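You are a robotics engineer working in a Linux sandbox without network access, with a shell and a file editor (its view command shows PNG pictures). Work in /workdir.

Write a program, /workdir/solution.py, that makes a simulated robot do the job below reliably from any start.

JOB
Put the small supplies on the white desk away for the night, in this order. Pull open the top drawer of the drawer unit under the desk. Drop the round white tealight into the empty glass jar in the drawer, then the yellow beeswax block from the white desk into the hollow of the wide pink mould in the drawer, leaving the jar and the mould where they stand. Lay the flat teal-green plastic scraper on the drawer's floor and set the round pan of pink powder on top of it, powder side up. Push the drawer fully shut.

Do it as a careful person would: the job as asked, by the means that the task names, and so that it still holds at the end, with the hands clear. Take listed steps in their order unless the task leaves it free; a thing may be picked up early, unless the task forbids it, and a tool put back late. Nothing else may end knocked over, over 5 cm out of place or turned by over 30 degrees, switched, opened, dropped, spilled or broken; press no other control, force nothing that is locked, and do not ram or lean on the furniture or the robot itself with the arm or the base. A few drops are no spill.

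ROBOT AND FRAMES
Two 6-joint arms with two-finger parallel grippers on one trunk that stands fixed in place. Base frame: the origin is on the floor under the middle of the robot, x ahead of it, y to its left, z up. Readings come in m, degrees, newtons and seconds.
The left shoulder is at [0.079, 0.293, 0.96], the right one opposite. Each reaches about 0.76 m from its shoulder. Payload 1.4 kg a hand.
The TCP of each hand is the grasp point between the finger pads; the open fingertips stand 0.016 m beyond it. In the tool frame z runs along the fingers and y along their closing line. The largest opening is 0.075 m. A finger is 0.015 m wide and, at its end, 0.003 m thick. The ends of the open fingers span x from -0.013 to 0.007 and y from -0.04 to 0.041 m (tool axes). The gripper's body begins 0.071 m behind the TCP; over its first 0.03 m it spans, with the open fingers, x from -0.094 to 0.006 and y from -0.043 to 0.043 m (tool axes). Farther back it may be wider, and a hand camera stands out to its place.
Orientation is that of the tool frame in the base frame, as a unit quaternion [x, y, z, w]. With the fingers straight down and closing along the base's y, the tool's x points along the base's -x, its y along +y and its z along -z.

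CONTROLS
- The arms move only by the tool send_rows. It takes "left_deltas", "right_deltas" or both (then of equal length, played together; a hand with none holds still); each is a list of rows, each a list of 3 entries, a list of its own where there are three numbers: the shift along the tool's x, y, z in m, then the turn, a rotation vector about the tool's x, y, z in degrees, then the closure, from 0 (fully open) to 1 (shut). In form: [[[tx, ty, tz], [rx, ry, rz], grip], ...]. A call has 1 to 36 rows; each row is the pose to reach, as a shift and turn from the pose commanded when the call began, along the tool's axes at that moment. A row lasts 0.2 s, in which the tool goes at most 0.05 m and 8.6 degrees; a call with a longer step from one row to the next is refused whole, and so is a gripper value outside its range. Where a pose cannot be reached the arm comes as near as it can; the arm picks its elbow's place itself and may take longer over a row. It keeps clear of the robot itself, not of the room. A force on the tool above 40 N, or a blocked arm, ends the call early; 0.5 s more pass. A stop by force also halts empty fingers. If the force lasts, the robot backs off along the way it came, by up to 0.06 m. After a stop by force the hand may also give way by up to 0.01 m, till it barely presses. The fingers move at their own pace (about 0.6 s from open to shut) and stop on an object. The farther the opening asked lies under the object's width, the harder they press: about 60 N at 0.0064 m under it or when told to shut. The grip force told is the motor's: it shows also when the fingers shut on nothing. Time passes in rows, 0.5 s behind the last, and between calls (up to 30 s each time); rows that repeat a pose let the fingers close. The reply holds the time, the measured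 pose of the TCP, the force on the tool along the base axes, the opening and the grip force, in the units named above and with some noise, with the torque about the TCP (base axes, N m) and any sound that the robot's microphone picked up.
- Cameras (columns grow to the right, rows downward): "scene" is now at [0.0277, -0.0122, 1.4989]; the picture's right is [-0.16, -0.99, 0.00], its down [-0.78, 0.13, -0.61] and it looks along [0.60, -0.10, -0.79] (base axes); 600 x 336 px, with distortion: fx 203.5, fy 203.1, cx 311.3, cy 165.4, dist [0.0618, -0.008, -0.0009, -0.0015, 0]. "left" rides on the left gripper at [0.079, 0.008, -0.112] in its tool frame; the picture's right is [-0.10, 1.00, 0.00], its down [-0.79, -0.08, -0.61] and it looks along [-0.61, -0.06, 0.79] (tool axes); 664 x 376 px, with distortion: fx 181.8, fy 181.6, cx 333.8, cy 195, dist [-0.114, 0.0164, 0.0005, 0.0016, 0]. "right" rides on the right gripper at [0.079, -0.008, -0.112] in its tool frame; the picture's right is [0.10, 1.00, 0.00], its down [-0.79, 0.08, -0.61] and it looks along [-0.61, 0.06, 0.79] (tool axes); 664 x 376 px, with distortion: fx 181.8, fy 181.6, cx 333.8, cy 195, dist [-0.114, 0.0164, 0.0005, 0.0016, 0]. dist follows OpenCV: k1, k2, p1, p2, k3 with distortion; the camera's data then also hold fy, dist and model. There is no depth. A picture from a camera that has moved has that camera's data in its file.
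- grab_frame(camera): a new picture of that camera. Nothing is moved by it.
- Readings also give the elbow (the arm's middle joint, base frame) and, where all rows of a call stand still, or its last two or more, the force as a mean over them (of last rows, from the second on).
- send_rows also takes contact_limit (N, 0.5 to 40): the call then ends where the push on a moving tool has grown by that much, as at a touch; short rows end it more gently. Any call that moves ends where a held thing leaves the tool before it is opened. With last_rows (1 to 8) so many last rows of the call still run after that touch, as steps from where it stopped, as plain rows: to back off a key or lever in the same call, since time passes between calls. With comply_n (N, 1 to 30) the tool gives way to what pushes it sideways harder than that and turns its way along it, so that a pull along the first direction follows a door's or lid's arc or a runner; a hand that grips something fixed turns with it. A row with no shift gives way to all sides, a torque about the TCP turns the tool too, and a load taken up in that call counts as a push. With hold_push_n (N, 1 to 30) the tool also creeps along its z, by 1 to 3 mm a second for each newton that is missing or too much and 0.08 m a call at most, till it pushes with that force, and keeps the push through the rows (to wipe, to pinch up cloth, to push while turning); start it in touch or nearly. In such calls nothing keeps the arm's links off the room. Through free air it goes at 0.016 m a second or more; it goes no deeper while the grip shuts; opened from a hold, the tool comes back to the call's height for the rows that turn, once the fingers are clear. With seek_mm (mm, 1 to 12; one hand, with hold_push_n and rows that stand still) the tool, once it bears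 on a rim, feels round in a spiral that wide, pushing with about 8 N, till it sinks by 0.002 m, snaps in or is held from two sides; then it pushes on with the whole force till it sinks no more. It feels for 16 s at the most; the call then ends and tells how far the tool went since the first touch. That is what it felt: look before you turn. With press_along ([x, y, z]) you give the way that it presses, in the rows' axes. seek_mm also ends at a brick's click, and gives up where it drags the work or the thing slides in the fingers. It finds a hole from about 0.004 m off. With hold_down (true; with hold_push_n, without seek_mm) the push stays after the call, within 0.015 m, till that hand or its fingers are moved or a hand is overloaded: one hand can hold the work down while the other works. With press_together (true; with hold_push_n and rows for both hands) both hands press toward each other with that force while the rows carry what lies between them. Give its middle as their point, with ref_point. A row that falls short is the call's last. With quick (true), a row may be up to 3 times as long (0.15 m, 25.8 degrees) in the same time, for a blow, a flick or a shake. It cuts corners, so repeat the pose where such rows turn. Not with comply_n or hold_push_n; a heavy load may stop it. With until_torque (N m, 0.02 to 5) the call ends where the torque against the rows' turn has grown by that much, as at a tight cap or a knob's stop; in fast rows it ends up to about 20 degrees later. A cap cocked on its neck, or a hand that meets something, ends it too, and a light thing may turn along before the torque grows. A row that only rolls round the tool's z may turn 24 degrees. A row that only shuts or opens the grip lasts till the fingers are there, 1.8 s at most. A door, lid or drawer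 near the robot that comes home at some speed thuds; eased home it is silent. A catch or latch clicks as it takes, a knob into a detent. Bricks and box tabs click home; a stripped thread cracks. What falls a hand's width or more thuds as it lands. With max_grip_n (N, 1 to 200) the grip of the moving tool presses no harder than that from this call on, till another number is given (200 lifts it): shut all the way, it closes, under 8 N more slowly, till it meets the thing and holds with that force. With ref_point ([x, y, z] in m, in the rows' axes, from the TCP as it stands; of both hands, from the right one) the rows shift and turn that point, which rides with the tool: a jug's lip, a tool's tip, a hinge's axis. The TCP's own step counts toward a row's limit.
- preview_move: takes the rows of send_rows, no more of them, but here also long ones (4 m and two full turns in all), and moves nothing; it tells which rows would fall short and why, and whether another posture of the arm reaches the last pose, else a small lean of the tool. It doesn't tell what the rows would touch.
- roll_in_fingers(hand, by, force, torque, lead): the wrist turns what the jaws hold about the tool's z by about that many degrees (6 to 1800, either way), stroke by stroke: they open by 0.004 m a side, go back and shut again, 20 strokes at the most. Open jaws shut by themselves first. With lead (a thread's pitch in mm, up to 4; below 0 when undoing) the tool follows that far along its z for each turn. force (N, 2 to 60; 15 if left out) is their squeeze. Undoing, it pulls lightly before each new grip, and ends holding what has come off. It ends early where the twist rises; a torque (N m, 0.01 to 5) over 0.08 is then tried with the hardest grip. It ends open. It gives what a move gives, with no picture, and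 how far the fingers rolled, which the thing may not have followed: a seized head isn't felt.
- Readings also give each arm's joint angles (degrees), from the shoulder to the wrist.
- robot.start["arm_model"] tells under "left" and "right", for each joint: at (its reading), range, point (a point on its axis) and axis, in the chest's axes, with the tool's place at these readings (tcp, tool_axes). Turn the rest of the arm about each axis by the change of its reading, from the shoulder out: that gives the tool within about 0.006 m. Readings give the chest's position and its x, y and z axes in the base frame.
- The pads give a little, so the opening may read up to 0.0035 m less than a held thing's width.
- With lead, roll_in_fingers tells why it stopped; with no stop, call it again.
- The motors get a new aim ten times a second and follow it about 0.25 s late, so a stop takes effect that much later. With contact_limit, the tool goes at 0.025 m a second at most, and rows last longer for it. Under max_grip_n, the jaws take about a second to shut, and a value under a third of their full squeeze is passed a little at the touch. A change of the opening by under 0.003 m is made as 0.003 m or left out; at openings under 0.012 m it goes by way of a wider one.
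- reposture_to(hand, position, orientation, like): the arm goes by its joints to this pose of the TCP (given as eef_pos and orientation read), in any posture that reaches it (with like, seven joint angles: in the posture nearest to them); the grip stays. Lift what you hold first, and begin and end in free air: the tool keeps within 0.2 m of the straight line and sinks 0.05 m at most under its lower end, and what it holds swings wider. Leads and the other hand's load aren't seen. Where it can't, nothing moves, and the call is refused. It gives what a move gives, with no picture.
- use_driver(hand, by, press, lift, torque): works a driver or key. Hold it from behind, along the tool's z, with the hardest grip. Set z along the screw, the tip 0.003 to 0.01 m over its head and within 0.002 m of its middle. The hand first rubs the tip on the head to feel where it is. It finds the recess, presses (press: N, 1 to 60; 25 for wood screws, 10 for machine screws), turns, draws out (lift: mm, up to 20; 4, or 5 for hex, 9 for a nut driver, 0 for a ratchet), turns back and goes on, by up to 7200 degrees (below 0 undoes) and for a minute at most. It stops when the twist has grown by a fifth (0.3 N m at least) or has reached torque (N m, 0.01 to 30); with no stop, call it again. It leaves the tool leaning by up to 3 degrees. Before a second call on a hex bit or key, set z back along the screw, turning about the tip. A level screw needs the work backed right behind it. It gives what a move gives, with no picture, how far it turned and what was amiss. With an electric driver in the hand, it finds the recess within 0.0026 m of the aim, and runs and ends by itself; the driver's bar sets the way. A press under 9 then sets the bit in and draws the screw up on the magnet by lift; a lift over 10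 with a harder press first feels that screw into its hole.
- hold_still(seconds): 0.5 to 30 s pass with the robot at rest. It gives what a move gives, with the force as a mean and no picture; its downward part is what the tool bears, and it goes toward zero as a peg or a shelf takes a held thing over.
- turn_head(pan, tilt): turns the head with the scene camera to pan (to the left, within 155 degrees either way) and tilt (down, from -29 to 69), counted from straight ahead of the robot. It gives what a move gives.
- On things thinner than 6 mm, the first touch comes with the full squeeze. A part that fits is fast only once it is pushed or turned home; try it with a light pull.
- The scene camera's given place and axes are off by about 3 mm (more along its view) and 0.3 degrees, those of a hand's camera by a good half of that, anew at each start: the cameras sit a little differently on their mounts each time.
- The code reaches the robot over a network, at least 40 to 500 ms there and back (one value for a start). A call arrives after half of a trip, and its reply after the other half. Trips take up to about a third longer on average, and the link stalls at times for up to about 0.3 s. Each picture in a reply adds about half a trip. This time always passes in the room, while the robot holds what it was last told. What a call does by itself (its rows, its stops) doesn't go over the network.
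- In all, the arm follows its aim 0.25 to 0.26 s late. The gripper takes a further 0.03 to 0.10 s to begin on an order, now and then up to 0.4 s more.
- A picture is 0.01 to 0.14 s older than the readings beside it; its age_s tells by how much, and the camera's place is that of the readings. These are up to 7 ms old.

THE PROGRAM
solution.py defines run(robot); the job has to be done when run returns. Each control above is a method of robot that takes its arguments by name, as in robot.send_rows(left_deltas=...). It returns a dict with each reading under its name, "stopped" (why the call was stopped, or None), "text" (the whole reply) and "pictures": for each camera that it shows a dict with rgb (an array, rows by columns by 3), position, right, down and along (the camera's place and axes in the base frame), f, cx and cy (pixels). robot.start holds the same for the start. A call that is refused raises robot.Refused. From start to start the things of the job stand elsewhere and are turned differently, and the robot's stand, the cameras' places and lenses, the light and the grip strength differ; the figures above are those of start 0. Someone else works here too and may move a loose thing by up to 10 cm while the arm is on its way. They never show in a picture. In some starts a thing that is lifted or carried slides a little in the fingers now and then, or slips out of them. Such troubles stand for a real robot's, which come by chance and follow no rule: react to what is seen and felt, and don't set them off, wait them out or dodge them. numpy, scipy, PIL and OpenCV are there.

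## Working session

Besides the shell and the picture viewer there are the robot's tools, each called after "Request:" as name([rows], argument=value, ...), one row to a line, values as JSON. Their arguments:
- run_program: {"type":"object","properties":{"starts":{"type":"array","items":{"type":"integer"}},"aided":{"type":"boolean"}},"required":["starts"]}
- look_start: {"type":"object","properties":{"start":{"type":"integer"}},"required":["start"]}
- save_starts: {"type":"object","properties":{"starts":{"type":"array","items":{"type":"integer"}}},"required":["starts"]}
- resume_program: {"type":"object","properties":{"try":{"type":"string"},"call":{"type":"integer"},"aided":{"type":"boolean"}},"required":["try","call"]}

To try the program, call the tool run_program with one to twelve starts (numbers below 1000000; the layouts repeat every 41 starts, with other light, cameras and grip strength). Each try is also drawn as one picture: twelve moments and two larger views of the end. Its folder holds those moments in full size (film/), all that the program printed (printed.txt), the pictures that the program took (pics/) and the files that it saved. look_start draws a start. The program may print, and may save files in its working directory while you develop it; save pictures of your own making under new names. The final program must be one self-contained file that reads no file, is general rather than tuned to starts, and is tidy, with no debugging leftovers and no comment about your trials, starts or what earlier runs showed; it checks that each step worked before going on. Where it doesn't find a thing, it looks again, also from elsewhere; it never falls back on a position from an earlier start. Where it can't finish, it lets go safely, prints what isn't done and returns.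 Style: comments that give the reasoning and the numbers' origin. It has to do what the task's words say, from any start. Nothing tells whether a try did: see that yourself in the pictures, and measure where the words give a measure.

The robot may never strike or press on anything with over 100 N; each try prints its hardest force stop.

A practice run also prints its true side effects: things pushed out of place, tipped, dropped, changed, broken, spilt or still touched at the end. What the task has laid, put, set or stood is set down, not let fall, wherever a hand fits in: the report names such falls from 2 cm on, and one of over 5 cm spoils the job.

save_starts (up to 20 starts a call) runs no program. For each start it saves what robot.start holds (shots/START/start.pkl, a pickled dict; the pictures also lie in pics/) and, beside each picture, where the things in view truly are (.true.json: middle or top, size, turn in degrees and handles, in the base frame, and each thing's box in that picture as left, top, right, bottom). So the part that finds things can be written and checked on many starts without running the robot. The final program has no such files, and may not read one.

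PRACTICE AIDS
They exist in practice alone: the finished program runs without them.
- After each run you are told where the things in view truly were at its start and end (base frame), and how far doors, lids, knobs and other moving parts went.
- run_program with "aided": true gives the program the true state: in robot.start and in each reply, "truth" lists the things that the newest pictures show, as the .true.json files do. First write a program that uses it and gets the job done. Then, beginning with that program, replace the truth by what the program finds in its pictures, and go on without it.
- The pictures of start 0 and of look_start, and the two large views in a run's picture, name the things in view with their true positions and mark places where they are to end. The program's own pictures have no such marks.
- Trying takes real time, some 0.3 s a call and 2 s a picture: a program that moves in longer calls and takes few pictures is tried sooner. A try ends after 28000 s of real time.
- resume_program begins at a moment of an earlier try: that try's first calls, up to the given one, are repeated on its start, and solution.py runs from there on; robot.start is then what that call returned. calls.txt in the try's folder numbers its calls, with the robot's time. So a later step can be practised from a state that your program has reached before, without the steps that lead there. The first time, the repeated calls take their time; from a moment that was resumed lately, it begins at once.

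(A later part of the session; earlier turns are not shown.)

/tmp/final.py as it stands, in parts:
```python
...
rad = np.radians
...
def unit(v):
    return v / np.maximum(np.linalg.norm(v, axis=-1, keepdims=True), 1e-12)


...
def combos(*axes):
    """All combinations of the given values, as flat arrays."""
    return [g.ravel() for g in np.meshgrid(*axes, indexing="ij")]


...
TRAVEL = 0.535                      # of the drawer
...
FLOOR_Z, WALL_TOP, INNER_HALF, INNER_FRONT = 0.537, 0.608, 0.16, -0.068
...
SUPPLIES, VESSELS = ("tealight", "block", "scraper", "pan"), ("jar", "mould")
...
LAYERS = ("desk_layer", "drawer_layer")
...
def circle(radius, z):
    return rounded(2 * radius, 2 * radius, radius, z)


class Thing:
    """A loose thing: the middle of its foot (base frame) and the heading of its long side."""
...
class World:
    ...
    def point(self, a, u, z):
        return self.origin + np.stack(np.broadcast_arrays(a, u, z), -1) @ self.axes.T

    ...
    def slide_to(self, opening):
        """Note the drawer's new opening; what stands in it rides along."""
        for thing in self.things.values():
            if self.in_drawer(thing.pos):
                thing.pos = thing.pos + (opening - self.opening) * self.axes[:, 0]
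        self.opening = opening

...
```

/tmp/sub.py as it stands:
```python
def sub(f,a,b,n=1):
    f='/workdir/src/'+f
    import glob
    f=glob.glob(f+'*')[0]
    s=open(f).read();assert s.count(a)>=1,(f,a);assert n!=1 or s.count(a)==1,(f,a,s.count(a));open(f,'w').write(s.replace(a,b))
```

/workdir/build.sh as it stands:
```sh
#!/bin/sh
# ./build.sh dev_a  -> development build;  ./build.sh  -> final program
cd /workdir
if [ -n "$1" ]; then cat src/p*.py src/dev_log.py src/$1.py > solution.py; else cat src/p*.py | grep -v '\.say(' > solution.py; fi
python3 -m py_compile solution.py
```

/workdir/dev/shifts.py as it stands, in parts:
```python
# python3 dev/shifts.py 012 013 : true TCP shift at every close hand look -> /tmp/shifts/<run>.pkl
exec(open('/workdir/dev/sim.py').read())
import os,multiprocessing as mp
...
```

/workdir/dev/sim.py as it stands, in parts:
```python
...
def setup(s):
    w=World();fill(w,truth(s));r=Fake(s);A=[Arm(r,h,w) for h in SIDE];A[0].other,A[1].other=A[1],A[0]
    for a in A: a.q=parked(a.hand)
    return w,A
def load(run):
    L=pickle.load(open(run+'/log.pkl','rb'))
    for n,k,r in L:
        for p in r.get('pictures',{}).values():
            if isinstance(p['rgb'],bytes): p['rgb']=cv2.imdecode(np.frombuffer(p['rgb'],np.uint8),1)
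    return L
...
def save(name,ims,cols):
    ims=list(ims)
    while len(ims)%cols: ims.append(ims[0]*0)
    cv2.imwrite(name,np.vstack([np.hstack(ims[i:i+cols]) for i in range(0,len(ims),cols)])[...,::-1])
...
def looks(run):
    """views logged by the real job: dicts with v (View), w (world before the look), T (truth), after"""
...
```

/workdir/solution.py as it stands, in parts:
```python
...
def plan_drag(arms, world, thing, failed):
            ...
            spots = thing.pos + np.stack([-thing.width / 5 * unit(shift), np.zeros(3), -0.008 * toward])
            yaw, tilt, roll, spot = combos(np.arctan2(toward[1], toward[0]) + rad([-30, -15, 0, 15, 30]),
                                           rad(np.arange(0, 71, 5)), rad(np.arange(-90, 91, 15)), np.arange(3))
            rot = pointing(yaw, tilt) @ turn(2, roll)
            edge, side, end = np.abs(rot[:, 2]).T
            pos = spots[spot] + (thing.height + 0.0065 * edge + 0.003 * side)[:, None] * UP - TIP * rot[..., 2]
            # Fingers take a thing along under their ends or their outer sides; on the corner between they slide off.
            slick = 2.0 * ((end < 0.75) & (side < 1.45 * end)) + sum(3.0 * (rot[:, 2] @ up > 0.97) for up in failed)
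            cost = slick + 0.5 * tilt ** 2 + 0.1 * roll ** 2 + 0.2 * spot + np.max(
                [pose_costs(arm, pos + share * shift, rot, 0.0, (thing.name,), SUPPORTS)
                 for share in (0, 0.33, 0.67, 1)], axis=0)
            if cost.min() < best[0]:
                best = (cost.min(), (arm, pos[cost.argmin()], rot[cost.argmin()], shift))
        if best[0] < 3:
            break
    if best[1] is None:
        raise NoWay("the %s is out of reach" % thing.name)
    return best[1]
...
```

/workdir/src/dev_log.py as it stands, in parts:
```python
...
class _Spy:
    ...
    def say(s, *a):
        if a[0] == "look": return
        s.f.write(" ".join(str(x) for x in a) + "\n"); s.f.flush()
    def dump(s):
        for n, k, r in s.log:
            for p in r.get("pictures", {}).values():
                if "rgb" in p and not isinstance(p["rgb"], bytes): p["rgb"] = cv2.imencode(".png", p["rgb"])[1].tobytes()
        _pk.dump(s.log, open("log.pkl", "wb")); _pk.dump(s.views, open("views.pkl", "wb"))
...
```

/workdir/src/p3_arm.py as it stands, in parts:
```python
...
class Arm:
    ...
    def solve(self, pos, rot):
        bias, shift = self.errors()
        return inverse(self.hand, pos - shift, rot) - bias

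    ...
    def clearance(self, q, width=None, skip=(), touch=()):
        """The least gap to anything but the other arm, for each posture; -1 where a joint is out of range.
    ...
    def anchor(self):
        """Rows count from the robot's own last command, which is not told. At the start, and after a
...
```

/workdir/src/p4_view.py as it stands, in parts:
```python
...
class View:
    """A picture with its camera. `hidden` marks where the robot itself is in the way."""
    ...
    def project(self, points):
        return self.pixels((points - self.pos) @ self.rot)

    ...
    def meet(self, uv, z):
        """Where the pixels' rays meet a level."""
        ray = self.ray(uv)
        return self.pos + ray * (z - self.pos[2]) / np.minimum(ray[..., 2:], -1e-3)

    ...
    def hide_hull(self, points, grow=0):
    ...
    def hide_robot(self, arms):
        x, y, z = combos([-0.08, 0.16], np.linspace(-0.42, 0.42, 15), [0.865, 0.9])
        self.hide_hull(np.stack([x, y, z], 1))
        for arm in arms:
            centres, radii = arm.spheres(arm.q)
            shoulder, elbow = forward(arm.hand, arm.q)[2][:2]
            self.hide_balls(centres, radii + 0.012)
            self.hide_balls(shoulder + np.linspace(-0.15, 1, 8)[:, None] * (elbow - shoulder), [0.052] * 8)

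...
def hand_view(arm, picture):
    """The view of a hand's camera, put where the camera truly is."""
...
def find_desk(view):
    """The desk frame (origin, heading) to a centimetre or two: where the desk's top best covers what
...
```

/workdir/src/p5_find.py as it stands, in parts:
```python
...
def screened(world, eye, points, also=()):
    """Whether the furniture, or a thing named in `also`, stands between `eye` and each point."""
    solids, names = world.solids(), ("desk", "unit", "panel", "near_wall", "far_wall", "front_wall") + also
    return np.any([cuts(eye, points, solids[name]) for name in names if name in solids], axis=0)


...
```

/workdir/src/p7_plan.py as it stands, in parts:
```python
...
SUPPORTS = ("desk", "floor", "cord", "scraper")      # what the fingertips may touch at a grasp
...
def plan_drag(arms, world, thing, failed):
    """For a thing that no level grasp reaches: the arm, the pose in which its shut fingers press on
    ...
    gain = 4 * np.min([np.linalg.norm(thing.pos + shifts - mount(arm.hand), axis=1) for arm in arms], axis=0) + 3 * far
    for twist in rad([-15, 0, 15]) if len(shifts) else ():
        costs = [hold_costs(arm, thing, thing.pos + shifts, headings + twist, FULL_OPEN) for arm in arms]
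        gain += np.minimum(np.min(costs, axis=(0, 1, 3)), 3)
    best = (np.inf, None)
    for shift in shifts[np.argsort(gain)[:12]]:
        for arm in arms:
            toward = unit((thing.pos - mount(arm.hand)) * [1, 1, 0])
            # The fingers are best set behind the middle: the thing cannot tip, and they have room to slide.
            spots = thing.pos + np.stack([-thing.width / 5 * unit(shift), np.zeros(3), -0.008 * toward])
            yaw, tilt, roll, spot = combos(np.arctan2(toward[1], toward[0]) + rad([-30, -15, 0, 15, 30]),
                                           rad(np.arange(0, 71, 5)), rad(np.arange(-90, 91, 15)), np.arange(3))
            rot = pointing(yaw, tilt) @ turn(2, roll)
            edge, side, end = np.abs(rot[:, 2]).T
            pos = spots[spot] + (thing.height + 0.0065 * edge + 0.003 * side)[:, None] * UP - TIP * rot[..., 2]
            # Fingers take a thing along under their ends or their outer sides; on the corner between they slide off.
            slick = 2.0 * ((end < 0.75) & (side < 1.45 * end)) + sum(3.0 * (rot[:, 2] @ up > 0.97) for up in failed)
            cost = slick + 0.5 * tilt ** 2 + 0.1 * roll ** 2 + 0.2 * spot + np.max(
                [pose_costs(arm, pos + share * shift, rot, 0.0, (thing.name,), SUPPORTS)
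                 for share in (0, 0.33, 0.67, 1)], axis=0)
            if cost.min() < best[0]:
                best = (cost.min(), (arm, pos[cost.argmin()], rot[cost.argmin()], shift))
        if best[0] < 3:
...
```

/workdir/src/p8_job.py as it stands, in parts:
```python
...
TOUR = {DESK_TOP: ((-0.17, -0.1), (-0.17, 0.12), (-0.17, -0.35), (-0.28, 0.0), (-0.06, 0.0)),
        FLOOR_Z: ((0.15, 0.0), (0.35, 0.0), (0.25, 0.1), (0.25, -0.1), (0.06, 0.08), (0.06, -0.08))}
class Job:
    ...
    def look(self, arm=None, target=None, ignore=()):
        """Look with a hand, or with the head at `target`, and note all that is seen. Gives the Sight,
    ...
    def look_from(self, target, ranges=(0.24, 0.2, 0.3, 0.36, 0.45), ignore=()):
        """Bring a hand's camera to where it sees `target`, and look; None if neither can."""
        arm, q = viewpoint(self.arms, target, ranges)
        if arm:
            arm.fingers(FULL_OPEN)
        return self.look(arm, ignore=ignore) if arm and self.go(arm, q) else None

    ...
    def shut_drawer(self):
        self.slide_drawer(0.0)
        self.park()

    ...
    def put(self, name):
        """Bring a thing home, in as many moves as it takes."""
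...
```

```bash
cd /workdir && cat > /tmp/ed1.py <<'EOF'
exec(open('/tmp/sub.py').read())
sub('p7', """            # The fingers are best set behind the middle: the thing cannot tip, and they have room to slide.
            spots = thing.pos + np.stack([-thing.width / 5 * unit(shift), np.zeros(3), -0.008 * toward])
            yaw, tilt, roll, spot = combos(np.arctan2(toward[1], toward[0]) + rad([-30, -15, 0, 15, 30]),
                                           rad(np.arange(0, 71, 5)), rad(np.arange(-90, 91, 15)), np.arange(3))
""", """            # The fingers are best set behind the middle: the thing cannot tip, and they have room to slide.
            # Of a thing that lies partly under the robot's stand, only the front can be had, by a hand that leans back.
            spots = thing.pos + np.stack([-thing.width / 5 * unit(shift), np.zeros(3), -0.008 * toward,
                                          (thing.width / 2 - 0.011) * unit(shift)])
            yaw, tilt, roll, spot = combos(np.arctan2(toward[1], toward[0]) + rad([-30, -15, 0, 15, 30]),
                                           rad(np.arange(-50, 71, 5)), rad(np.arange(-90, 91, 15)), np.arange(4))
""")
EOF
python3 /tmp/ed1.py; cat > /tmp/x4.py <<'EOF'
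exec(open('/workdir/dev/sim.py').read())
R=[r for r in pickle.load(open('/tmp/x3.pkl','rb')) if r[-1]=='none' and r[2][0]<.4]+[(37,'scraper',np.array([.143,.452,.75]),rad(45),'')]
for s,n,p,yaw,_ in R:
    w,A=setup(s);w.slide_to(TRAVEL)
    for m in SUPPLIES[:SUPPLIES.index(n)]: w.things.pop(m,None)
    t=w.things[n]=Thing(n,p,yaw);t0=time.time()
    try:
        a,pos,rot,sh=plan_drag(A,w,t,[]);q=a.solve(pos,rot)
        print(s,n,p[:2],a.hand,pos,'z',rot[:,2],'up',rot[2],'shift',sh[:2],'q',np.degrees(q).round(),'gap %.3f'%a.clearance(q,0.,(n,)+LAYERS,SUPPORTS),'%.1fs'%(time.time()-t0))
    except NoWay: print(s,n,p[:2],'none','%.1fs'%(time.time()-t0))
EOF
python3 /tmp/x4.py
```

```text
11 scraper [0.149 0.434] left [0.164 0.449 0.774] z [-0.449 -0.221 -0.866] up [ 0.25  -0.433 -0.866] shift [0.045 0.078] q [ 37.  33. 127.  49.   5.  69.] gap 0.006 1.3s
11 scraper [0.175 0.411] left [0.193 0.422 0.775] z [-0.41  -0.102 -0.906] up [ 0.366 -0.211 -0.906] shift [0.069 0.058] q [ 28.  32. 128.  45.   6.  42.] gap 0.016 0.6s
11 pan [0.136 0.379] none 8.7s
11 pan [0.168 0.357] left [0.187 0.356 0.78 ] z [-0.374 -0.197 -0.906] up [ 0.366  0.211 -0.906] shift [ 0.085 -0.031] q [ 31.  27. 134.  43.   1. -28.] gap 0.012 2.5s
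34 pan [0.178 0.26 ] left [0.197 0.261 0.779] z [-0.351  0.235 -0.906] up [ 0.408 -0.109 -0.906] shift [0.085 0.031] q [-26.  28. 134.  43.   3.  22.] gap 0.019 2.1s
34 pan [0.178 0.205] left [0.195 0.211 0.78 ] z [-0.387  0.171 -0.906] up [ 0.366 -0.211 -0.906] shift [0.069 0.058] q [-34.  31. 128.  46.  -4.  21.] gap 0.021 2.0s
37 scraper [0.157 0.46 ] left [0.153 0.463 0.774] z [-0.37  -0.204 -0.906] up [ 0.408 -0.109 -0.906] shift [0.09 0.  ] q [ 47.  33. 125.  46.   7.  31.] gap 0.016 0.7s
37 scraper [0.136 0.442] left [0.128 0.449 0.773] z [-0.114 -0.487 -0.866] up [ 0.129 -0.483 -0.866] shift [0.13 0.  ] q [ 60.  32. 128.  49.  -8.  61.] gap 0.005 0.8s
37 pan [0.179 0.42 ] left [0.184 0.424 0.78 ] z [-0.298 -0.299 -0.906] up [ 0.366  0.211 -0.906] shift [ 0.069 -0.058] q [ 50.  32. 125.  48.   2. -26.] gap 0.009 2.0s
37 pan [0.109 0.382] none 9.4s
37 pan [0.128 0.365] none 9.6s
38 tealight [0.159 0.311] none 10.2s
38 pan [0.171 0.413] left [0.19  0.411 0.78 ] z [-0.364 -0.214 -0.906] up [ 0.366  0.211 -0.906] shift [ 0.085 -0.031] q [ 41.  32. 126.  47.   5. -20.] gap 0.015 2.8s
37 scraper [0.143 0.452] left [0.14  0.456 0.774] z [-0.427 -0.26  -0.866] up [ 0.5    0.    -0.866] shift [0.13 0.  ] q [ 50.  37. 122.  49.   9.  16.] gap 0.011 0.6s
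```

```bash
cd /workdir && cat > /tmp/ed2.py <<'EOF'
exec(open('/tmp/sub.py').read())
sub('p7', """            cost = slick + 0.5 * tilt ** 2 + 0.1 * roll ** 2 + 0.2 * spot + np.max(
""", """            cost = slick + 0.5 * tilt ** 2 + 0.1 * roll ** 2 + np.array([0, 0.2, 0.4, 1.5])[spot] + np.max(
""")
EOF
python3 /tmp/ed2.py; python3 /tmp/x4.py | cut -c1-170; cp solution.py /tmp/solution_032.py; ./build.sh dev_a; cat src/dev_a.py src/dev_log.py
```

```text
11 scraper [0.149 0.434] left [0.164 0.449 0.774] z [-0.449 -0.221 -0.866] up [ 0.25  -0.433 -0.866] shift [0.045 0.078] q [ 37.  33. 127.  49.   5.  69.] gap 0.006 7.8s
11 scraper [0.175 0.411] left [0.183 0.413 0.773] z [-0.485 -0.12  -0.866] up [ 0.129  0.483 -0.866] shift [0.069 0.058] q [ 41.  32. 127.  48.  13. -51.] gap 0.011 0.7s
11 pan [0.136 0.379] none 9.4s
11 pan [0.168 0.357] left [0.187 0.356 0.78 ] z [-0.374 -0.197 -0.906] up [ 0.366  0.211 -0.906] shift [ 0.085 -0.031] q [ 31.  27. 134.  43.   1. -28.] gap 0.012 2.7s
34 pan [0.178 0.26 ] left [0.186 0.255 0.779] z [-0.477  0.319 -0.819] up [ 0.406 -0.406 -0.819] shift [0.085 0.031] q [-34.  34. 130.  51.   0.  45.] gap 0.012 2.1s
34 pan [0.178 0.205] left [0.185 0.199 0.779] z [-0.447  0.359 -0.819] up [ 0.406 -0.406 -0.819] shift [0.069 0.058] q [-45.  38. 121.  55.  -4.  40.] gap 0.010 1.9s
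37 scraper [0.157 0.46 ] left [0.153 0.463 0.774] z [-0.37  -0.204 -0.906] up [ 0.408 -0.109 -0.906] shift [0.09 0.  ] q [ 47.  33. 125.  46.   7.  31.] gap 0.016 0.6s
37 scraper [0.136 0.442] left [0.128 0.449 0.773] z [-0.114 -0.487 -0.866] up [ 0.129 -0.483 -0.866] shift [0.13 0.  ] q [ 60.  32. 128.  49.  -8.  61.] gap 0.005 0.7s
37 pan [0.179 0.42 ] left [0.184 0.424 0.78 ] z [-0.298 -0.299 -0.906] up [ 0.366  0.211 -0.906] shift [ 0.069 -0.058] q [ 50.  32. 125.  48.   2. -26.] gap 0.009 1.8s
37 pan [0.109 0.382] none 8.8s
37 pan [0.128 0.365] none 9.3s
38 tealight [0.159 0.311] none 10.4s
38 pan [0.171 0.413] left [0.19  0.411 0.78 ] z [-0.364 -0.214 -0.906] up [ 0.366  0.211 -0.906] shift [ 0.085 -0.031] q [ 41.  32. 126.  47.   5. -20.] gap 0.015 3.0s
37 scraper [0.143 0.452] left [0.14  0.456 0.774] z [-0.427 -0.26  -0.866] up [ 0.5    0.    -0.866] shift [0.13 0.  ] q [ 50.  37. 122.  49.   9.  16.] gap 0.011 0.7s
_run = run
def run(robot):
    robot = _Spy(robot)
    try: _run(robot)
    except Exception: print(_tb.format_exc()[-600:]); robot.say(_tb.format_exc())
    robot.dump()


# ---- development only
import pickle as _pk, time as _tm, traceback as _tb, copy as _cp
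NAMES={'tealight':'tealight','yellow beeswax block':'block','green plastic wax scraper':'scraper','pan of pink mica':'pan','red glue tape roller':'roller','spare candle jar':'jar','flat pink lotus mould':'mould'}
class _Spy:
    def __init__(s, robot):
        s._r = robot; s.log = [("start", {}, robot.start)]; s.start = robot.start; s.Refused = robot.Refused
        s.truth = {}; s._t(robot.start); s.f = open("trace.txt", "w"); s.views = []; s.notes = []
    def _t(s, r):
        for t in r.get("truth") or []:
            d = s.truth.get("top drawer unit drawer")
            if t["name"] == "yellow beeswax block" and d and np.cross(d["axis"], np.subtract(t["centre"], d["centre"]))[2] < -0.9: continue
            s.truth[t["name"]] = t
    def __getattr__(s, name):
        def call(**k):
            r = getattr(s._r, name)(**k); s.log.append((name, k, r)); s._t(r)
            extra = [l for l in r["text"].split("\n") if not l.startswith(("left_", "right_", "chest", "head", "time_s", "taken", "stops so")) and "allow" not in l]
            h = "left" if "left_deltas" in k else "right" if "right_deltas" in k else k.get("hand")
            if h and h + "_eef_pos" in r:
                s.f.write(f"  #{len(s.log)-1} {r['time_s']} {h[0]} n={len(k.get(h+'_deltas', []))} {r[h+'_eef_pos']} F{r[h+'_force']} w={r[h+'_width']} g={r[h+'_grip_force']} {r['stopped'] or ''} {extra or ''}\n")
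                if r['stopped'] or extra: s.say("!!", len(s.log)-1, r['stopped'] or '', extra or '')
            else: s.f.write(f"  #{len(s.log)-1} {name} {k} {extra or ''}\n")
            s.f.flush(); return r
        return call
    def say(s, *a):
        if a[0] == "look": return
        s.f.write(" ".join(str(x) for x in a) + "\n"); s.f.flush()
    def dump(s):
        for n, k, r in s.log:
            for p in r.get("pictures", {}).values():
                if "rgb" in p and not isinstance(p["rgb"], bytes): p["rgb"] = cv2.imencode(".png", p["rgb"])[1].tobytes()
        _pk.dump(s.log, open("log.pkl", "wb")); _pk.dump(s.views, open("views.pkl", "wb"))
_look = Job.look
def _l(self, arm=None, target=None, ignore=()):
    w, R = self.world, self.robot
    before = {n: dict(t.__dict__) for n, t in _cp.deepcopy(w.things).items()}; t0 = _tm.process_time()
    sight = _look(self, arm, target, ignore); v = sight.view
    T = {NAMES[k]: dict(t) for k, t in R.truth.items() if k in NAMES}
    d = {k: x for k, x in v.__dict__.items() if k not in ("rgb", "grey", "hidden")}; d["hidden"] = cv2.imencode(".png", v.hidden)[1].tobytes()
    R.views.append(dict(i=len(R.log) - 1, cam=arm.hand if arm else "scene", v=d, origin=w.origin, heading=w.heading, opening=w.opening, T=T, before=before,
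        after={n: dict(t.__dict__) for n, t in _cp.deepcopy(w.things).items()}, seen=sight.seen, sought=list(self.sought), missing=list(self.missing), ignore=ignore,
        pose=arm and arm.pose(), shift=arm and arm.shift.copy(), width=arm and arm.width, load=arm and arm.load and dict(name=arm.load.thing.name, middle=arm.load.middle.copy(), shape=arm.load.shape)))
    def err(n):
        if n not in T or n not in w.things: return ""
        return str(np.round(1000 * (w.things[n].pos[:2] - T[n]["centre"][:2])).astype(int)).replace(" ", ",").replace(",,", ",").replace("[,", "[")
    R.say("L%d" % (len(R.log) - 1), arm.hand[0] if arm else "head", *[n[:3] + err(n) for n in self.sought if n in sight.seen], *[n[:3] for n in BYSTANDERS if n in w.things],
          "sh" + str(np.round(1000 * arm.shift).astype(int)) if arm else "", "%.1fs" % (_tm.process_time() - t0))
    return sight
Job.look = _l
np.set_printoptions(precision=4, suppress=True, linewidth=200)
```

Request:
run_program(starts=[871246], aided=true)

```text
start 871246: the program ran to its end; ended at 499 s after 224 calls; force stops 0; side effects: none; picture: runs/033_start871246/film.png
truly, at the start (base frame, m): top drawer unit drawer middle [0.48, 0.508, 0.554], slid to 0.0 (shut 0.0, open 0.535); tealight middle [0.244, 0.272, 0.758], turned 107.0 degrees; yellow beeswax block middle [0.451, 0.38, 0.758], turned 95.0 degrees; green plastic wax scraper middle [0.213, 0.455, 0.753], turned 60.0 degrees; pan of pink mica middle [0.207, 0.366, 0.756], turned 92.0 degrees; red glue tape roller middle [0.469, 0.46, 0.758], turned 0.0 degrees; warming plate cord middle [0.34, 0.599, 0.757]
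truly, at the end (base frame, m): top drawer unit drawer middle [0.48, 0.508, 0.554], slid to 0.0 (shut 0.0, open 0.535); tealight middle [0.571, 0.501, 0.553], turned 165.0 degrees; spare candle jar middle [0.57, 0.503, 0.571], turned -179.0 degrees; yellow beeswax block middle [0.465, 0.685, 0.56], turned -15.0 degrees; flat pink lotus mould middle [0.463, 0.688, 0.555], turned -174.0 degrees; green plastic wax scraper middle [0.455, 0.563, 0.541], turned -31.0 degrees; pan of pink mica middle [0.453, 0.562, 0.55], turned -14.0 degrees; blue hand fan middle [0.053, 0.725, 0.768], turned 16.0 degrees; warming plate middle [-0.163, 0.688, 0.804], turned 2.0 degrees; warming plate cord middle [0.34, 0.599, 0.757]
truly, parts that move: top drawer unit drawer slides from 0 (shut) to 535 (open) mm: 0 at the start, 0 to 535 on the way, 0 at the end; fan rotor turns from 0 (shut) to 360 (open) degrees: 0 at the start, 0 to 0 on the way, 0 at the end; middle drawer unit drawer slides from 0 (shut) to 535 (open) mm: 0 at the start, 0 to 0 on the way, 0 at the end; back wick peg jaw turns from 0 (shut) to 14 (open) degrees: -0 at the start, -0 to -0 on the way, -0 at the end; middle wick peg jaw turns from 0 (shut) to 14 (open) degrees: -0 at the start, -0 to -0 on the way, -0 at the end; front wick peg jaw turns from 0 (shut) to 14 (open) degrees: -0 at the start, -0 to -0 on the way, -0 at the end; dial turns from 0 (shut) to 355 (open) degrees: 0 at the start, 0 to 0 on the way, 0 at the end; wick case lid turns from 0 (shut) to 125 (open) degrees: -0 at the start, -0 to -0 on the way, -0 at the end
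```

```bash
cd /workdir && grep -v '^  #' runs/033_start871246/trace.txt | sed -n '/in mould/,$p' | cut -c1-200; python3 dev/judge.py 033; cat > /tmp/x5.py <<'EOF'
exec(open('/workdir/dev/sim.py').read())
ims=[]
D=[d for d in looks(sys.argv[1]) if d['cam']!='scene' and int(sys.argv[2])<=d['i']<=int(sys.argv[3])]
for d in D[:9]:
    v=d['v'];im=v.rgb.clip(0,255).astype(np.uint8).copy()
    c,_=cv2.findContours(v.hidden,cv2.RETR_LIST,cv2.CHAIN_APPROX_NONE);cv2.drawContours(im,c,-1,(255,0,0),1)
    for z,col in((0.79,(0,0,255)),(0.83,(0,160,0))):
        P=np.vstack([np.linspace([.16,.2,z],[.16,.43,z],30),np.linspace([.16,.43,z],[0,.43,z],30)])
        for p in v.project(P): cv2.circle(im,tuple(np.round(p).astype(int).tolist()),1,col,-1)
    cv2.putText(im,'%d %s'%(d['i'],sorted(d['seen'])),(5,370),0,.5,(255,255,0),1);ims.append(im)
save('/tmp/m.png',ims,3)
EOF
```

```text
in mould 1133 1417
move scraper left [-15.     -15.     421.1002 210.    ] [0.4904 0.0215 0.537 ] True
L122 l scr[2,-3] pan[2,-3] rol peg sh[ 6 -1 -2] 0.6s
L125 l pan[2,-3] rol peg sh[ 6 -1  0] 0.5s
L128 l pan[2,-3] rol peg sh[5 0 0] 0.7s
L131 l pan[2,-3] rol peg sh[ 5 -1  0] 0.2s
L134 l pan[2,-3] rol peg sh[ 5 -1  0] 0.7s
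L138 l jar[-2,-3] scr[3,-4] pan[3,-3] rol peg sh[ 5 -1 -1] 0.3s
move scraper left [ 15.      15.      59.2466 330.    ] [0.4604 0.0215 0.537 ] True
L142 l scr[3,-3] rol peg sh[ 2 -4 -2] 0.2s
L145 l scr[3,-3] rol peg sh[ 4 -2 -3] 0.2s
borne [-0.0083 -0.0075 -0.0028]
grip 0.049 0.05 [-0.0081 -0.008  -0.003 ]
L157 l mou[6,-5] rol peg sh[1 0 1] 1.2s
borne [-0.003   0.0021  0.0033]
release 0.049 [-0.003   0.0021  0.0033]
L168 l jar[-27,12] mou[6,-5] scr[8,-7] rol peg sh[ 0 -1  0] 1.3s
move pan left [-25. -25. 330. 225.] [0.4608 0.0209 0.544 ] True
L172 l pan[2,-3] rol peg sh[ 4 -1  0] 0.5s
L175 l pan[2,-3] rol peg sh[ 4 -1  1] 0.5s
borne [-0.0011 -0.0003  0.0016]
grip 0.0484 0.05 [-0.0009 -0.0004  0.0016]
L186 l jar[7,-7] mou[6,-5] rol peg sh[5 0 1] 1.5s
L189 l jar[7,-7] mou[6,-5] scr[7,-6] rol peg sh[ 7  0 -2] 0.4s
L192 l jar[7,-7] mou[6,-5] scr[7,-6] rol peg sh[ 7  1 -2] 0.3s
release 0.0484 [ 0.0007 -0.0005  0.0009]
L205 l jar[7,-6] mou[6,-5] rol peg sh[ 5 -1  1] 0.3s
on scraper 0.0019054462113630233
slide right [ 0.3278 -0.2772  0.6099] [ 0.1732  0.853  -0.4924] 0.0
held 0.0 [-0.     0.006 -0.003] [ 0.0001 -0.0046  0.0027]
!! 216  ['heard: click']
opening 0.0 0.0023572680450556494 2 0.0
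drift -0.01219412105417117
033_start871246 hd-90 t497 tea 2 z0.544 t0|blk 4 z0.552 t0|scr z0.537|pan 2 z0.544 t0 |mv j0 m0 r0 |dr 0.0000 F13 moves 5 drags 0 slips 0 J [-0.27  0.09] M [-0.46 -0.02] 
```

```bash
cd /workdir && python3 /tmp/x5.py 033_start871246 122 145; cat > /tmp/x6.py <<'EOF'
exec(open('/workdir/dev/sim.py').read())
# where the teal patch and the pan lie in each picture of the failed try, by the cameras' read poses
for f in sorted(glob.glob('/workdir/runs/032_start871246/pics/*.json')):
    j=json.load(open(f));j['rgb']=cv2.imread(f[:-5]+'.png')[...,::-1];v=View(j)
    h=cv2.cvtColor(np.uint8(v.rgb),cv2.COLOR_RGB2HSV)
    m=(h[...,0]>75)&(h[...,0]<95)&(h[...,1]>110)&(h[...,2]>50)
    r,c=np.nonzero(m)
    if len(r)<15: continue
    P=v.meet(np.stack([c,r],1).astype(float),.755);P=P[np.linalg.norm(P[:,:2]-[.18,.45],axis=1)<.15]
    if len(P)<15: continue
    print(f.split('/')[-1],len(P),'mid',np.median(P,0)[:2],'x range',np.percentile(P[:,0],[1,99]),'cam',v.pos)
EOF
python3 /tmp/x6.py
```

```text
000_left.json 1001 mid [0.209 0.452] x range [0.183 0.241] cam [0.165 0.317 1.06 ]
000_scene.json 61 mid [0.217 0.45 ] x range [0.201 0.239] cam [0.011 0.042 1.494]
008_scene.json 304 mid [0.216 0.451] x range [0.194 0.243] cam [ 0.027 -0.006  1.497]
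010_scene.json 120 mid [0.22  0.453] x range [0.202 0.24 ] cam [0.009 0.044 1.493]
012_scene.json 132 mid [0.218 0.453] x range [0.201 0.243] cam [0.009 0.044 1.493]
014_left.json 242 mid [0.208 0.51 ] x range [0.173 0.228] cam [0.058 0.441 1.127]
062_scene.json 191 mid [0.22  0.453] x range [0.196 0.243] cam [ 0.017 -0.001  1.486]
067_left.json 152 mid [0.261 0.351] x range [0.252 0.27 ] cam [0.456 0.017 0.817]
116_left.json 602 mid [0.228 0.427] x range [0.203 0.257] cam [0.457 0.274 0.91 ]
119_left.json 550 mid [0.229 0.425] x range [0.206 0.258] cam [0.457 0.279 0.885]
148_left.json 1195 mid [0.15  0.466] x range [0.113 0.175] cam [0.189 0.418 0.943]
151_left.json 1835 mid [0.149 0.466] x range [0.114 0.175] cam [0.186 0.422 0.915]
154_left.json 585 mid [0.161 0.466] x range [0.15  0.176] cam [0.174 0.408 0.915]
160_left.json 2615 mid [0.143 0.461] x range [0.106 0.177] cam [0.199 0.449 0.976]
167_left.json 2256 mid [0.141 0.463] x range [0.105 0.174] cam [0.165 0.46  0.977]
175_left.json 2258 mid [0.141 0.463] x range [0.105 0.174] cam [0.165 0.461 0.976]
```

View /tmp/m.png

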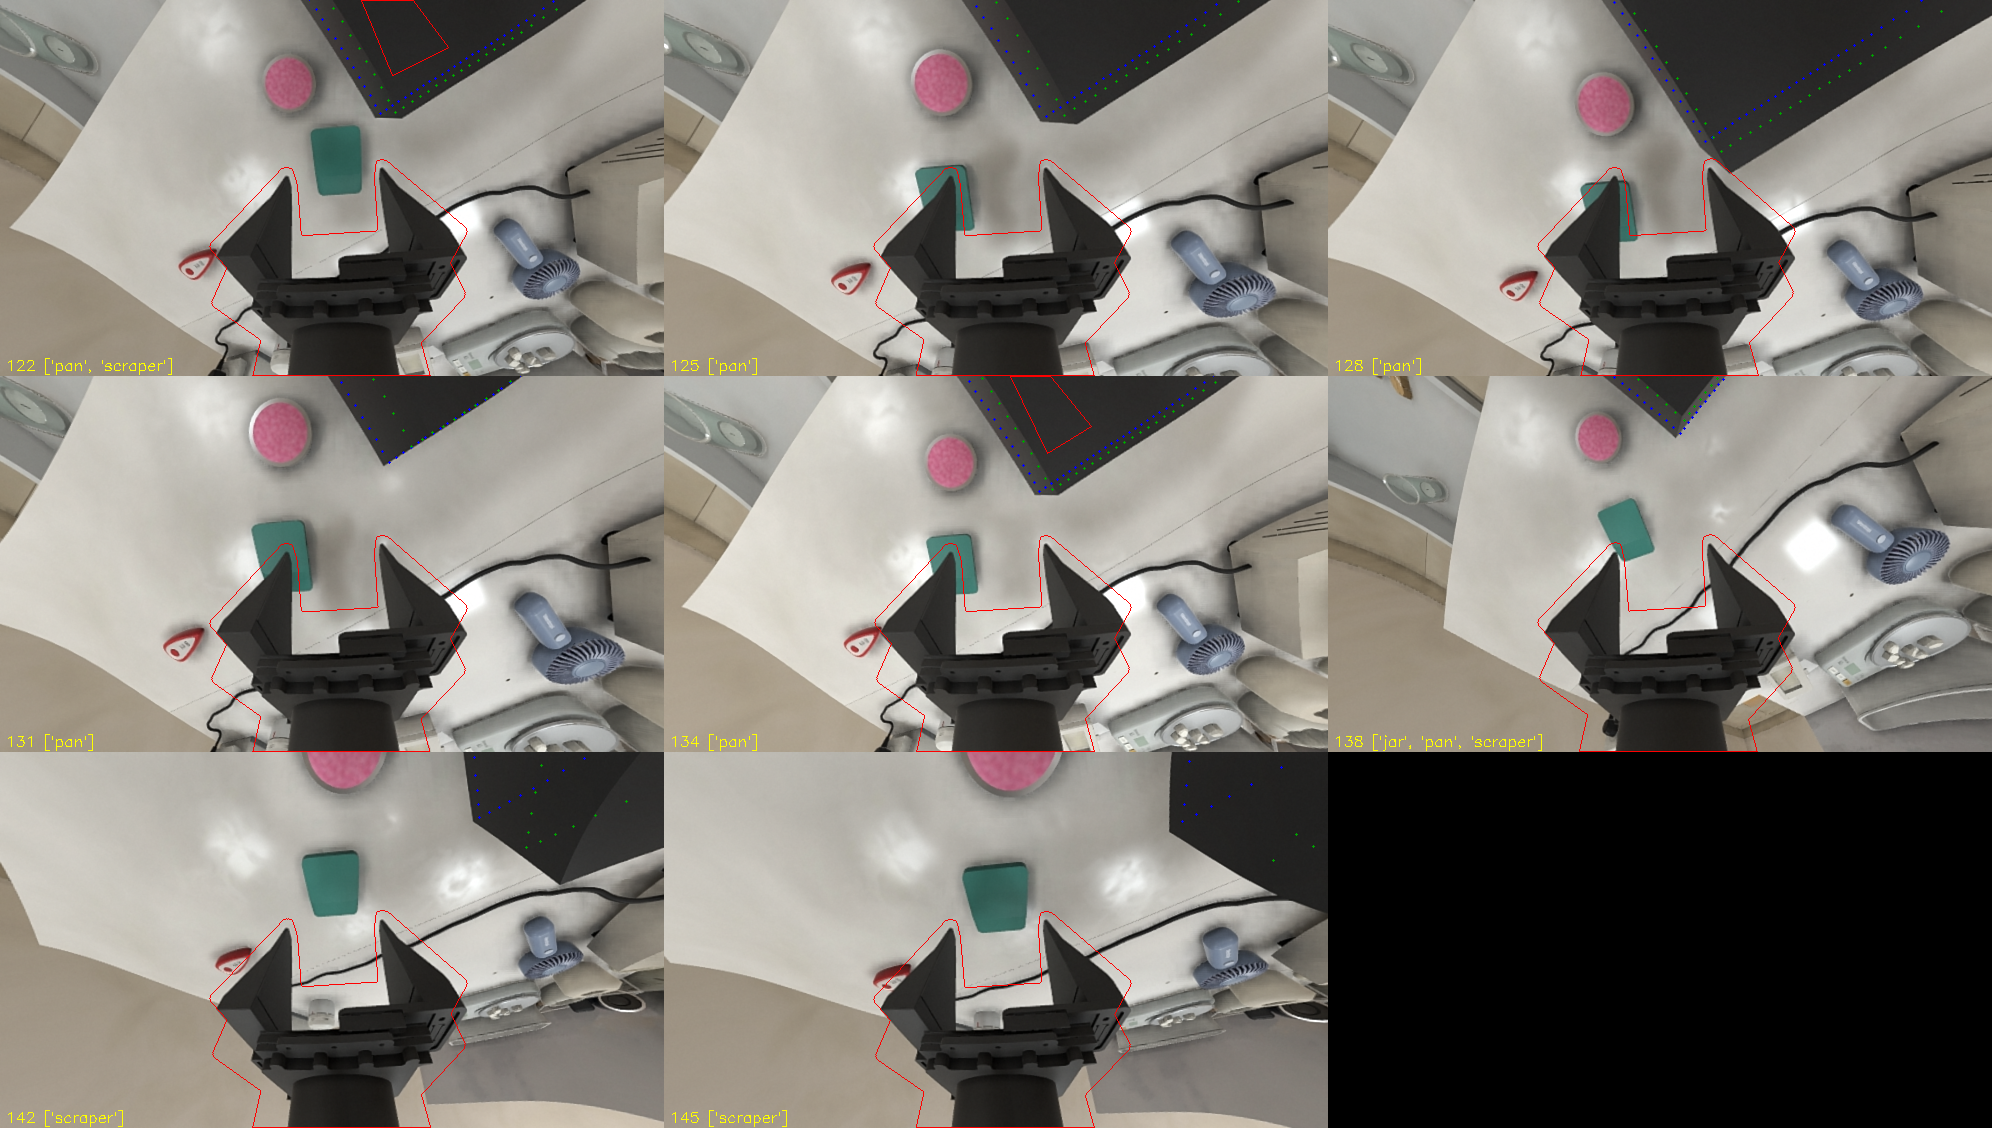

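```bash
cd /workdir && ls src; for f in src/dev_*.py; do case $f in *dev_log*|*dev_a.py) ;; *) echo "== $f"; cat $f | head -40;; esac; done | head -150
```

```text
dev_a.py
dev_b.py
dev_c.py
dev_d.py
dev_e.py
dev_log.py
p1_kin.py
p2_world.py
p3_arm.py
p4_view.py
p5_find.py
p6_drawer.py
p7_plan.py
p8_job.py
== src/dev_b.py
def run(robot):
    robot = _Spy(robot)
    job = Job(robot); arm = job.arms[0]; out = []
    job.park(job.arms[1])
    def rec(tag, goal):
        out.append((tag, goal.copy(), arm.command.copy(), arm.q.copy()))
    def rp(q):
        p, r, _ = forward("left", q)
        reply = robot.reposture_to(hand="left", position=p.tolist(), orientation=Rotation.from_matrix(r).as_quat().tolist())
        arm.note(reply); arm.command = q.copy()
    FREE = np.array([1, 0, 1, 1, 1, 0.0]); SMALL = rad([0.2, 0, 0.1, 0.2, 0.3, 0])
    def settle2(pos, rot, within, tag, gain):
        g = arm.solve(pos, rot)
        for _ in range(8):
            error = pos - arm.pose()[0]
            if np.linalg.norm(error) < within: return
            J = (arm.pose(arm.q + 1e-5 * np.eye(6))[0] - arm.pose()[0]).T / 1e-5 * FREE
            step = gain * J.T @ np.linalg.solve(J @ J.T + 0.05 ** 2 * np.eye(3), error)
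            lead = arm.command - arm.q; s = np.sign(step)
            lead = np.where(np.abs(step * LEVER) > 0.0003, s * np.maximum(lead * s, SMALL), lead); lead[1] = 0
            rows = arm.spaced([arm.q + step + lead] * 2); arm.send(rows, [0] * len(rows)); rec(tag, g)
    def settle1(pos, rot, within, tag):
        goal = arm.solve(pos, rot); B = rad([0.22, 0.85, 0.15, 0.22, 0.3, 0.3])
        for _ in range(8):
            error, lead = goal - arm.q, arm.command - arm.q
            if np.linalg.norm(pos - arm.pose()[0]) < within: return
            back = (np.abs(error * LEVER) > 0.0005) & (lead * np.sign(error) < 0.7 * B)
            lead = np.where(back, 0.7 * B * np.sign(error), lead)
            rows = arm.spaced([goal + lead] * 2); arm.send(rows, [0] * len(rows)); rec(tag, goal)
    rng = np.random.default_rng(1)
    for name, q in (("e35", [-5, 60, 35, 35, 0, 0]), ("e50", [-5, 52, 50, 33, 0, 0]), ("e80", [-10, 35, 80, 45, 0, 0]), ("e120", [-10, 15, 120, 45, 0, 0])):
        q = rad(q); arm.follow(np.linspace(arm.q, q, 20)[1:], 0.15); rp(q)
        if name == "e35":
            for size, n in ((0.03, 1), (0.1, 1), (0.3, 1), (0.3, 8)):
                for k in range(10):
                    c = arm.command; arm.send(np.linspace(c, c + rad(size) * (-1) ** (n + int(size * 10)) * np.eye(6)[3], n + 1)[1:], [0] * n); rec("step %g %d" % (size, n), q)
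        pos0, rot = arm.pose(q); pos0 = pos0 - 0.02 * UP
        for law in (1, 2):
            for k in range(5):
                arm.band = np.stack([-1, 1])[:, None] * rad([0.22, 0.85, 0.3, 0.3, 0.35, 0.3])
== src/dev_c.py
def run(robot):
    robot = _Spy(robot)
    job = Job(robot); job.park()
    for pan, tilt in ((0, 50), (35, 50), (-35, 50), (0, 62)):
        robot.turn_head(pan=pan, tilt=tilt); robot.grab_frame(camera="scene")
    robot.dump()
== src/dev_d.py
def run(robot):
    robot = _Spy(robot); job = Job(robot); w = job.world; rows = []
    try:
        for arm in job.arms: arm.anchor()
        job.find_desk()
        arm = job.arms[0]; job.hand_view(arm)
        name = "block"
        full = {v: k for k, v in NAMES.items()}[name]
        def true():
            t = robot.truth[full]; return np.r_[t["centre"][:2], DESK_TOP], t["yaw"]
        first = true()[0]; toward = unit((first - mount("left")) * [1, 1, 0]); yaw = np.arctan2(toward[1], toward[0])
        arm.fingers(0.0)
        configs = [(t, r, 4, 0.06) for t in (40, 50, 60, 70) for r in (0, 20, 45, 70, 90, -45)]
        for tilt, roll, force, speed in configs:
          for rep in range(2):
            here = true()[0]; w.things[name] = thing = Thing(name, here, rad(true()[1]))
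            side = w.axes[:, 1]; way = side * (-1 if (here - first) @ side > -0.02 else 1)
            rot = pointing(yaw, rad(tilt)) @ turn(2, rad(roll))
            low = min([(np.array([x, y, TIP]) for x in (-0.0065, 0.0065) for y in (-0.003, 0.003))][0], key=lambda p: (rot @ p)[2])
            pos = here + thing.height * UP - rot @ low
            if arm.clearance(arm.solve(pos, rot), 0.0, (name,) + LAYERS, SUPPORTS) < 0.001: robot.say("skip", tilt, roll); break
            if not job.go(arm, arm.solve(w.above(pos), rot)): break
            job.look(arm)
            pos = w.things[name].pos + thing.height * UP - rot @ low
            job.lower(arm, pos, rot, feel=True)
            p0, t0 = arm.pose()[0], true(); off = 1000 * (p0 + rot @ low - t0[0])
            arm.follow(arm.q[None], free=False, press=force)
            p1, t1, f1 = arm.pose()[0], true(), arm.force
            arm.move(p1 + 0.04 * way, rot, speed, free=False, press=force)
            p2, t2 = arm.pose()[0], true()
            line = "t%d r%d F%.1f v%.2f %s | press: hand %s thing %.0f | hand %.0f thing %.0f dz %.0f turn %.0f F%s" % (tilt, roll, force, speed, "in " if way @ toward < 0 else "out", np.round(1000 * (p1 - p0)), 1000 * (t1[0] - t0[0]) @ way,
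                  1000 * (p2 - p1) @ way, 1000 * (t2[0] - t1[0]) @ way, 1000 * (p2 - p1)[2], t2[1] - t1[1], arm.force)
            robot.say("R", line.split("F[")[0], np.round(off))
            arm.move(w.above(arm.pose()[0]), rot)
    except Exception: print(_tb.format_exc()[-600:]); robot.say(_tb.format_exc())
== src/dev_e.py
# emulate slips: the fingers open at a chosen moment of the n-th carry
import random as _rnd
_run = run
_follow = Arm.follow
_state = dict(plan=None, done=set())
def _f(self, path, speed=0.15, free=True, press=0.0):
    if self.load and self.load.thing.name not in _state["done"]:
        name = self.load.thing.name
        mode = _state["plan"].get(name)
        pos = self.pose(np.array(path))[0]
        rising = pos[-1, 2] - pos[0, 2] > 0.02 and np.linalg.norm(pos[-1, :2] - pos[0, :2]) < 0.02
        far = np.linalg.norm(pos[-1, :2] - pos[0, :2]) > 0.1
        if mode is not None and (mode == 0 and rising or mode > 0 and far):
            k = max(2, int(len(path) * (mode or 0.6)))
            _follow(self, path[:k], speed, False)
            _state["done"].add(name)
            self.load = None
            self.fingers(self.width + 0.01)
            self.fingers(0, force=25)
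            self.anchor()
            raise Slipped
    return _follow(self, path, speed, free, press)
Arm.follow = _f
def run(robot):
    robot = _Spy(robot)
    r = _rnd.Random(str(robot.start["left_eef_pos"]))
    _state["plan"] = dict(tealight=r.choice([0, 0.3, 0.6, 0.85]), block=r.choice([0, 0.3, 0.6, 0.85]), scraper=r.choice([0, 0.3, 0.6, 0.85]), pan=0)
    robot.say("PLAN", _state["plan"])
    try: _run(robot)
    except Exception: print(_tb.format_exc()[-600:]); robot.say(_tb.format_exc())
    robot.dump()
```

```bash
cd /workdir && cat > /tmp/ed3.py <<'EOF'
exec(open('/tmp/sub.py').read())
sub('p5', '''    """Whether the furniture, or a thing named in `also`, stands between `eye` and each point."""
    solids, names = world.solids(), ("desk", "unit", "panel", "near_wall", "far_wall", "front_wall") + also
''', '''    """Whether the furniture, the robot's stand or a thing named in `also` is between `eye` and each point."""
    solids, names = world.solids(), ("desk", "unit", "panel", "near_wall", "far_wall", "front_wall", "platform") + also
''')
sub('p4', '''        x, y, z = combos([-0.08, 0.16], np.linspace(-0.42, 0.42, 15), [0.865, 0.9])
        self.hide_hull(np.stack([x, y, z], 1))
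''', '''        x, y, z = combos([-0.08, 0.16], np.linspace(-0.42, 0.42, 15), [0.865, 0.9])
        self.hide_hull(np.stack([x, y, z], 1))
''')
EOF
python3 /tmp/ed3.py; cat > src/dev_f.py <<'EOF'
# resume with the drawer open and the tealight and the block put away
def run(robot):
    first = robot.hold_still(seconds=0.5); first["pictures"] = robot.grab_frame(camera="scene")["pictures"]
    robot = _Spy(robot); robot.start = first
    try:
        job = Job(robot)
        for n in ("tealight", "block"): job.sought.remove(n); job.missing.pop(n)
        for arm in job.arms: arm.anchor()
        job.find_desk()
        for arm in job.arms: job.hand_view(arm)
        job.world.slide_to(TRAVEL); job.look(target=job.world.point(0.2, 0.0, FLOOR_Z))
        for place in TOUR[FLOOR_Z][:2]: job.look_from(job.world.point(*place, FLOOR_Z), (0.3, 0.26, 0.36, 0.45))
        job.put("scraper"); job.put("pan"); job.shut_drawer()
    except Exception: print(_tb.format_exc()[-600:]); robot.say(_tb.format_exc())
    robot.dump()
EOF
./build.sh dev_f
```

```text
(no output)
```

Request:
resume_program(try="032_start871246", call=133, aided=true)

```text
start 871246: the program ran to its end; ended at 619 s after 152 calls; force stops 0; side effects: none; picture: runs/034_start871246/film.png
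truly, at the start (base frame, m): top drawer unit drawer middle [0.48, 0.508, 0.554], slid to 0.0 (shut 0.0, open 0.535); tealight middle [0.244, 0.272, 0.758], turned 107.0 degrees; yellow beeswax block middle [0.451, 0.38, 0.758], turned 95.0 degrees; green plastic wax scraper middle [0.213, 0.455, 0.753], turned 60.0 degrees; pan of pink mica middle [0.207, 0.366, 0.756], turned 92.0 degrees; red glue tape roller middle [0.469, 0.46, 0.758], turned 0.0 degrees; warming plate cord middle [0.34, 0.599, 0.757]
truly, at the end (base frame, m): top drawer unit drawer middle [0.48, 0.508, 0.554], slid to -0.0 (shut 0.0, open 0.535); tealight middle [0.571, 0.507, 0.553], turned 170.0 degrees; spare candle jar middle [0.57, 0.503, 0.571], turned -179.0 degrees; yellow beeswax block middle [0.465, 0.687, 0.56], turned -15.0 degrees; flat pink lotus mould middle [0.463, 0.688, 0.555], turned -174.0 degrees; green plastic wax scraper middle [0.484, 0.56, 0.541], turned -151.0 degrees; pan of pink mica middle [0.484, 0.56, 0.55], turned -30.0 degrees; blue hand fan middle [0.053, 0.725, 0.768], turned 16.0 degrees; fan rotor middle [0.039, 0.773, 0.768], turned to 0.0 degrees (shut 0.0, open 360.0); warming plate middle [-0.163, 0.688, 0.804], turned 2.0 degrees; warming plate cord middle [0.34, 0.599, 0.757]
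truly, parts that move: top drawer unit drawer slides from 0 (shut) to 535 (open) mm: 0 at the start, 0 to 535 on the way, -0 at the end; middle drawer unit drawer slides from 0 (shut) to 535 (open) mm: 0 at the start, 0 to 0 on the way, 0 at the end; dial turns from 0 (shut) to 355 (open) degrees: 0 at the start, 0 to 0 on the way, 0 at the end; wick case lid turns from 0 (shut) to 125 (open) degrees: -0 at the start, -0 to -0 on the way, -0 at the end; fan rotor turns from 0 (shut) to 360 (open) degrees: 0 at the start, 0 to 0 on the way, 0 at the end; back wick peg jaw turns from 0 (shut) to 14 (open) degrees: -0 at the start, -0 to -0 on the way, -0 at the end; middle wick peg jaw turns from 0 (shut) to 14 (open) degrees: -0 at the start, -0 to -0 on the way, -0 at the end; front wick peg jaw turns from 0 (shut) to 14 (open) degrees: -0 at the start, -0 to -0 on the way, -0 at the end
```

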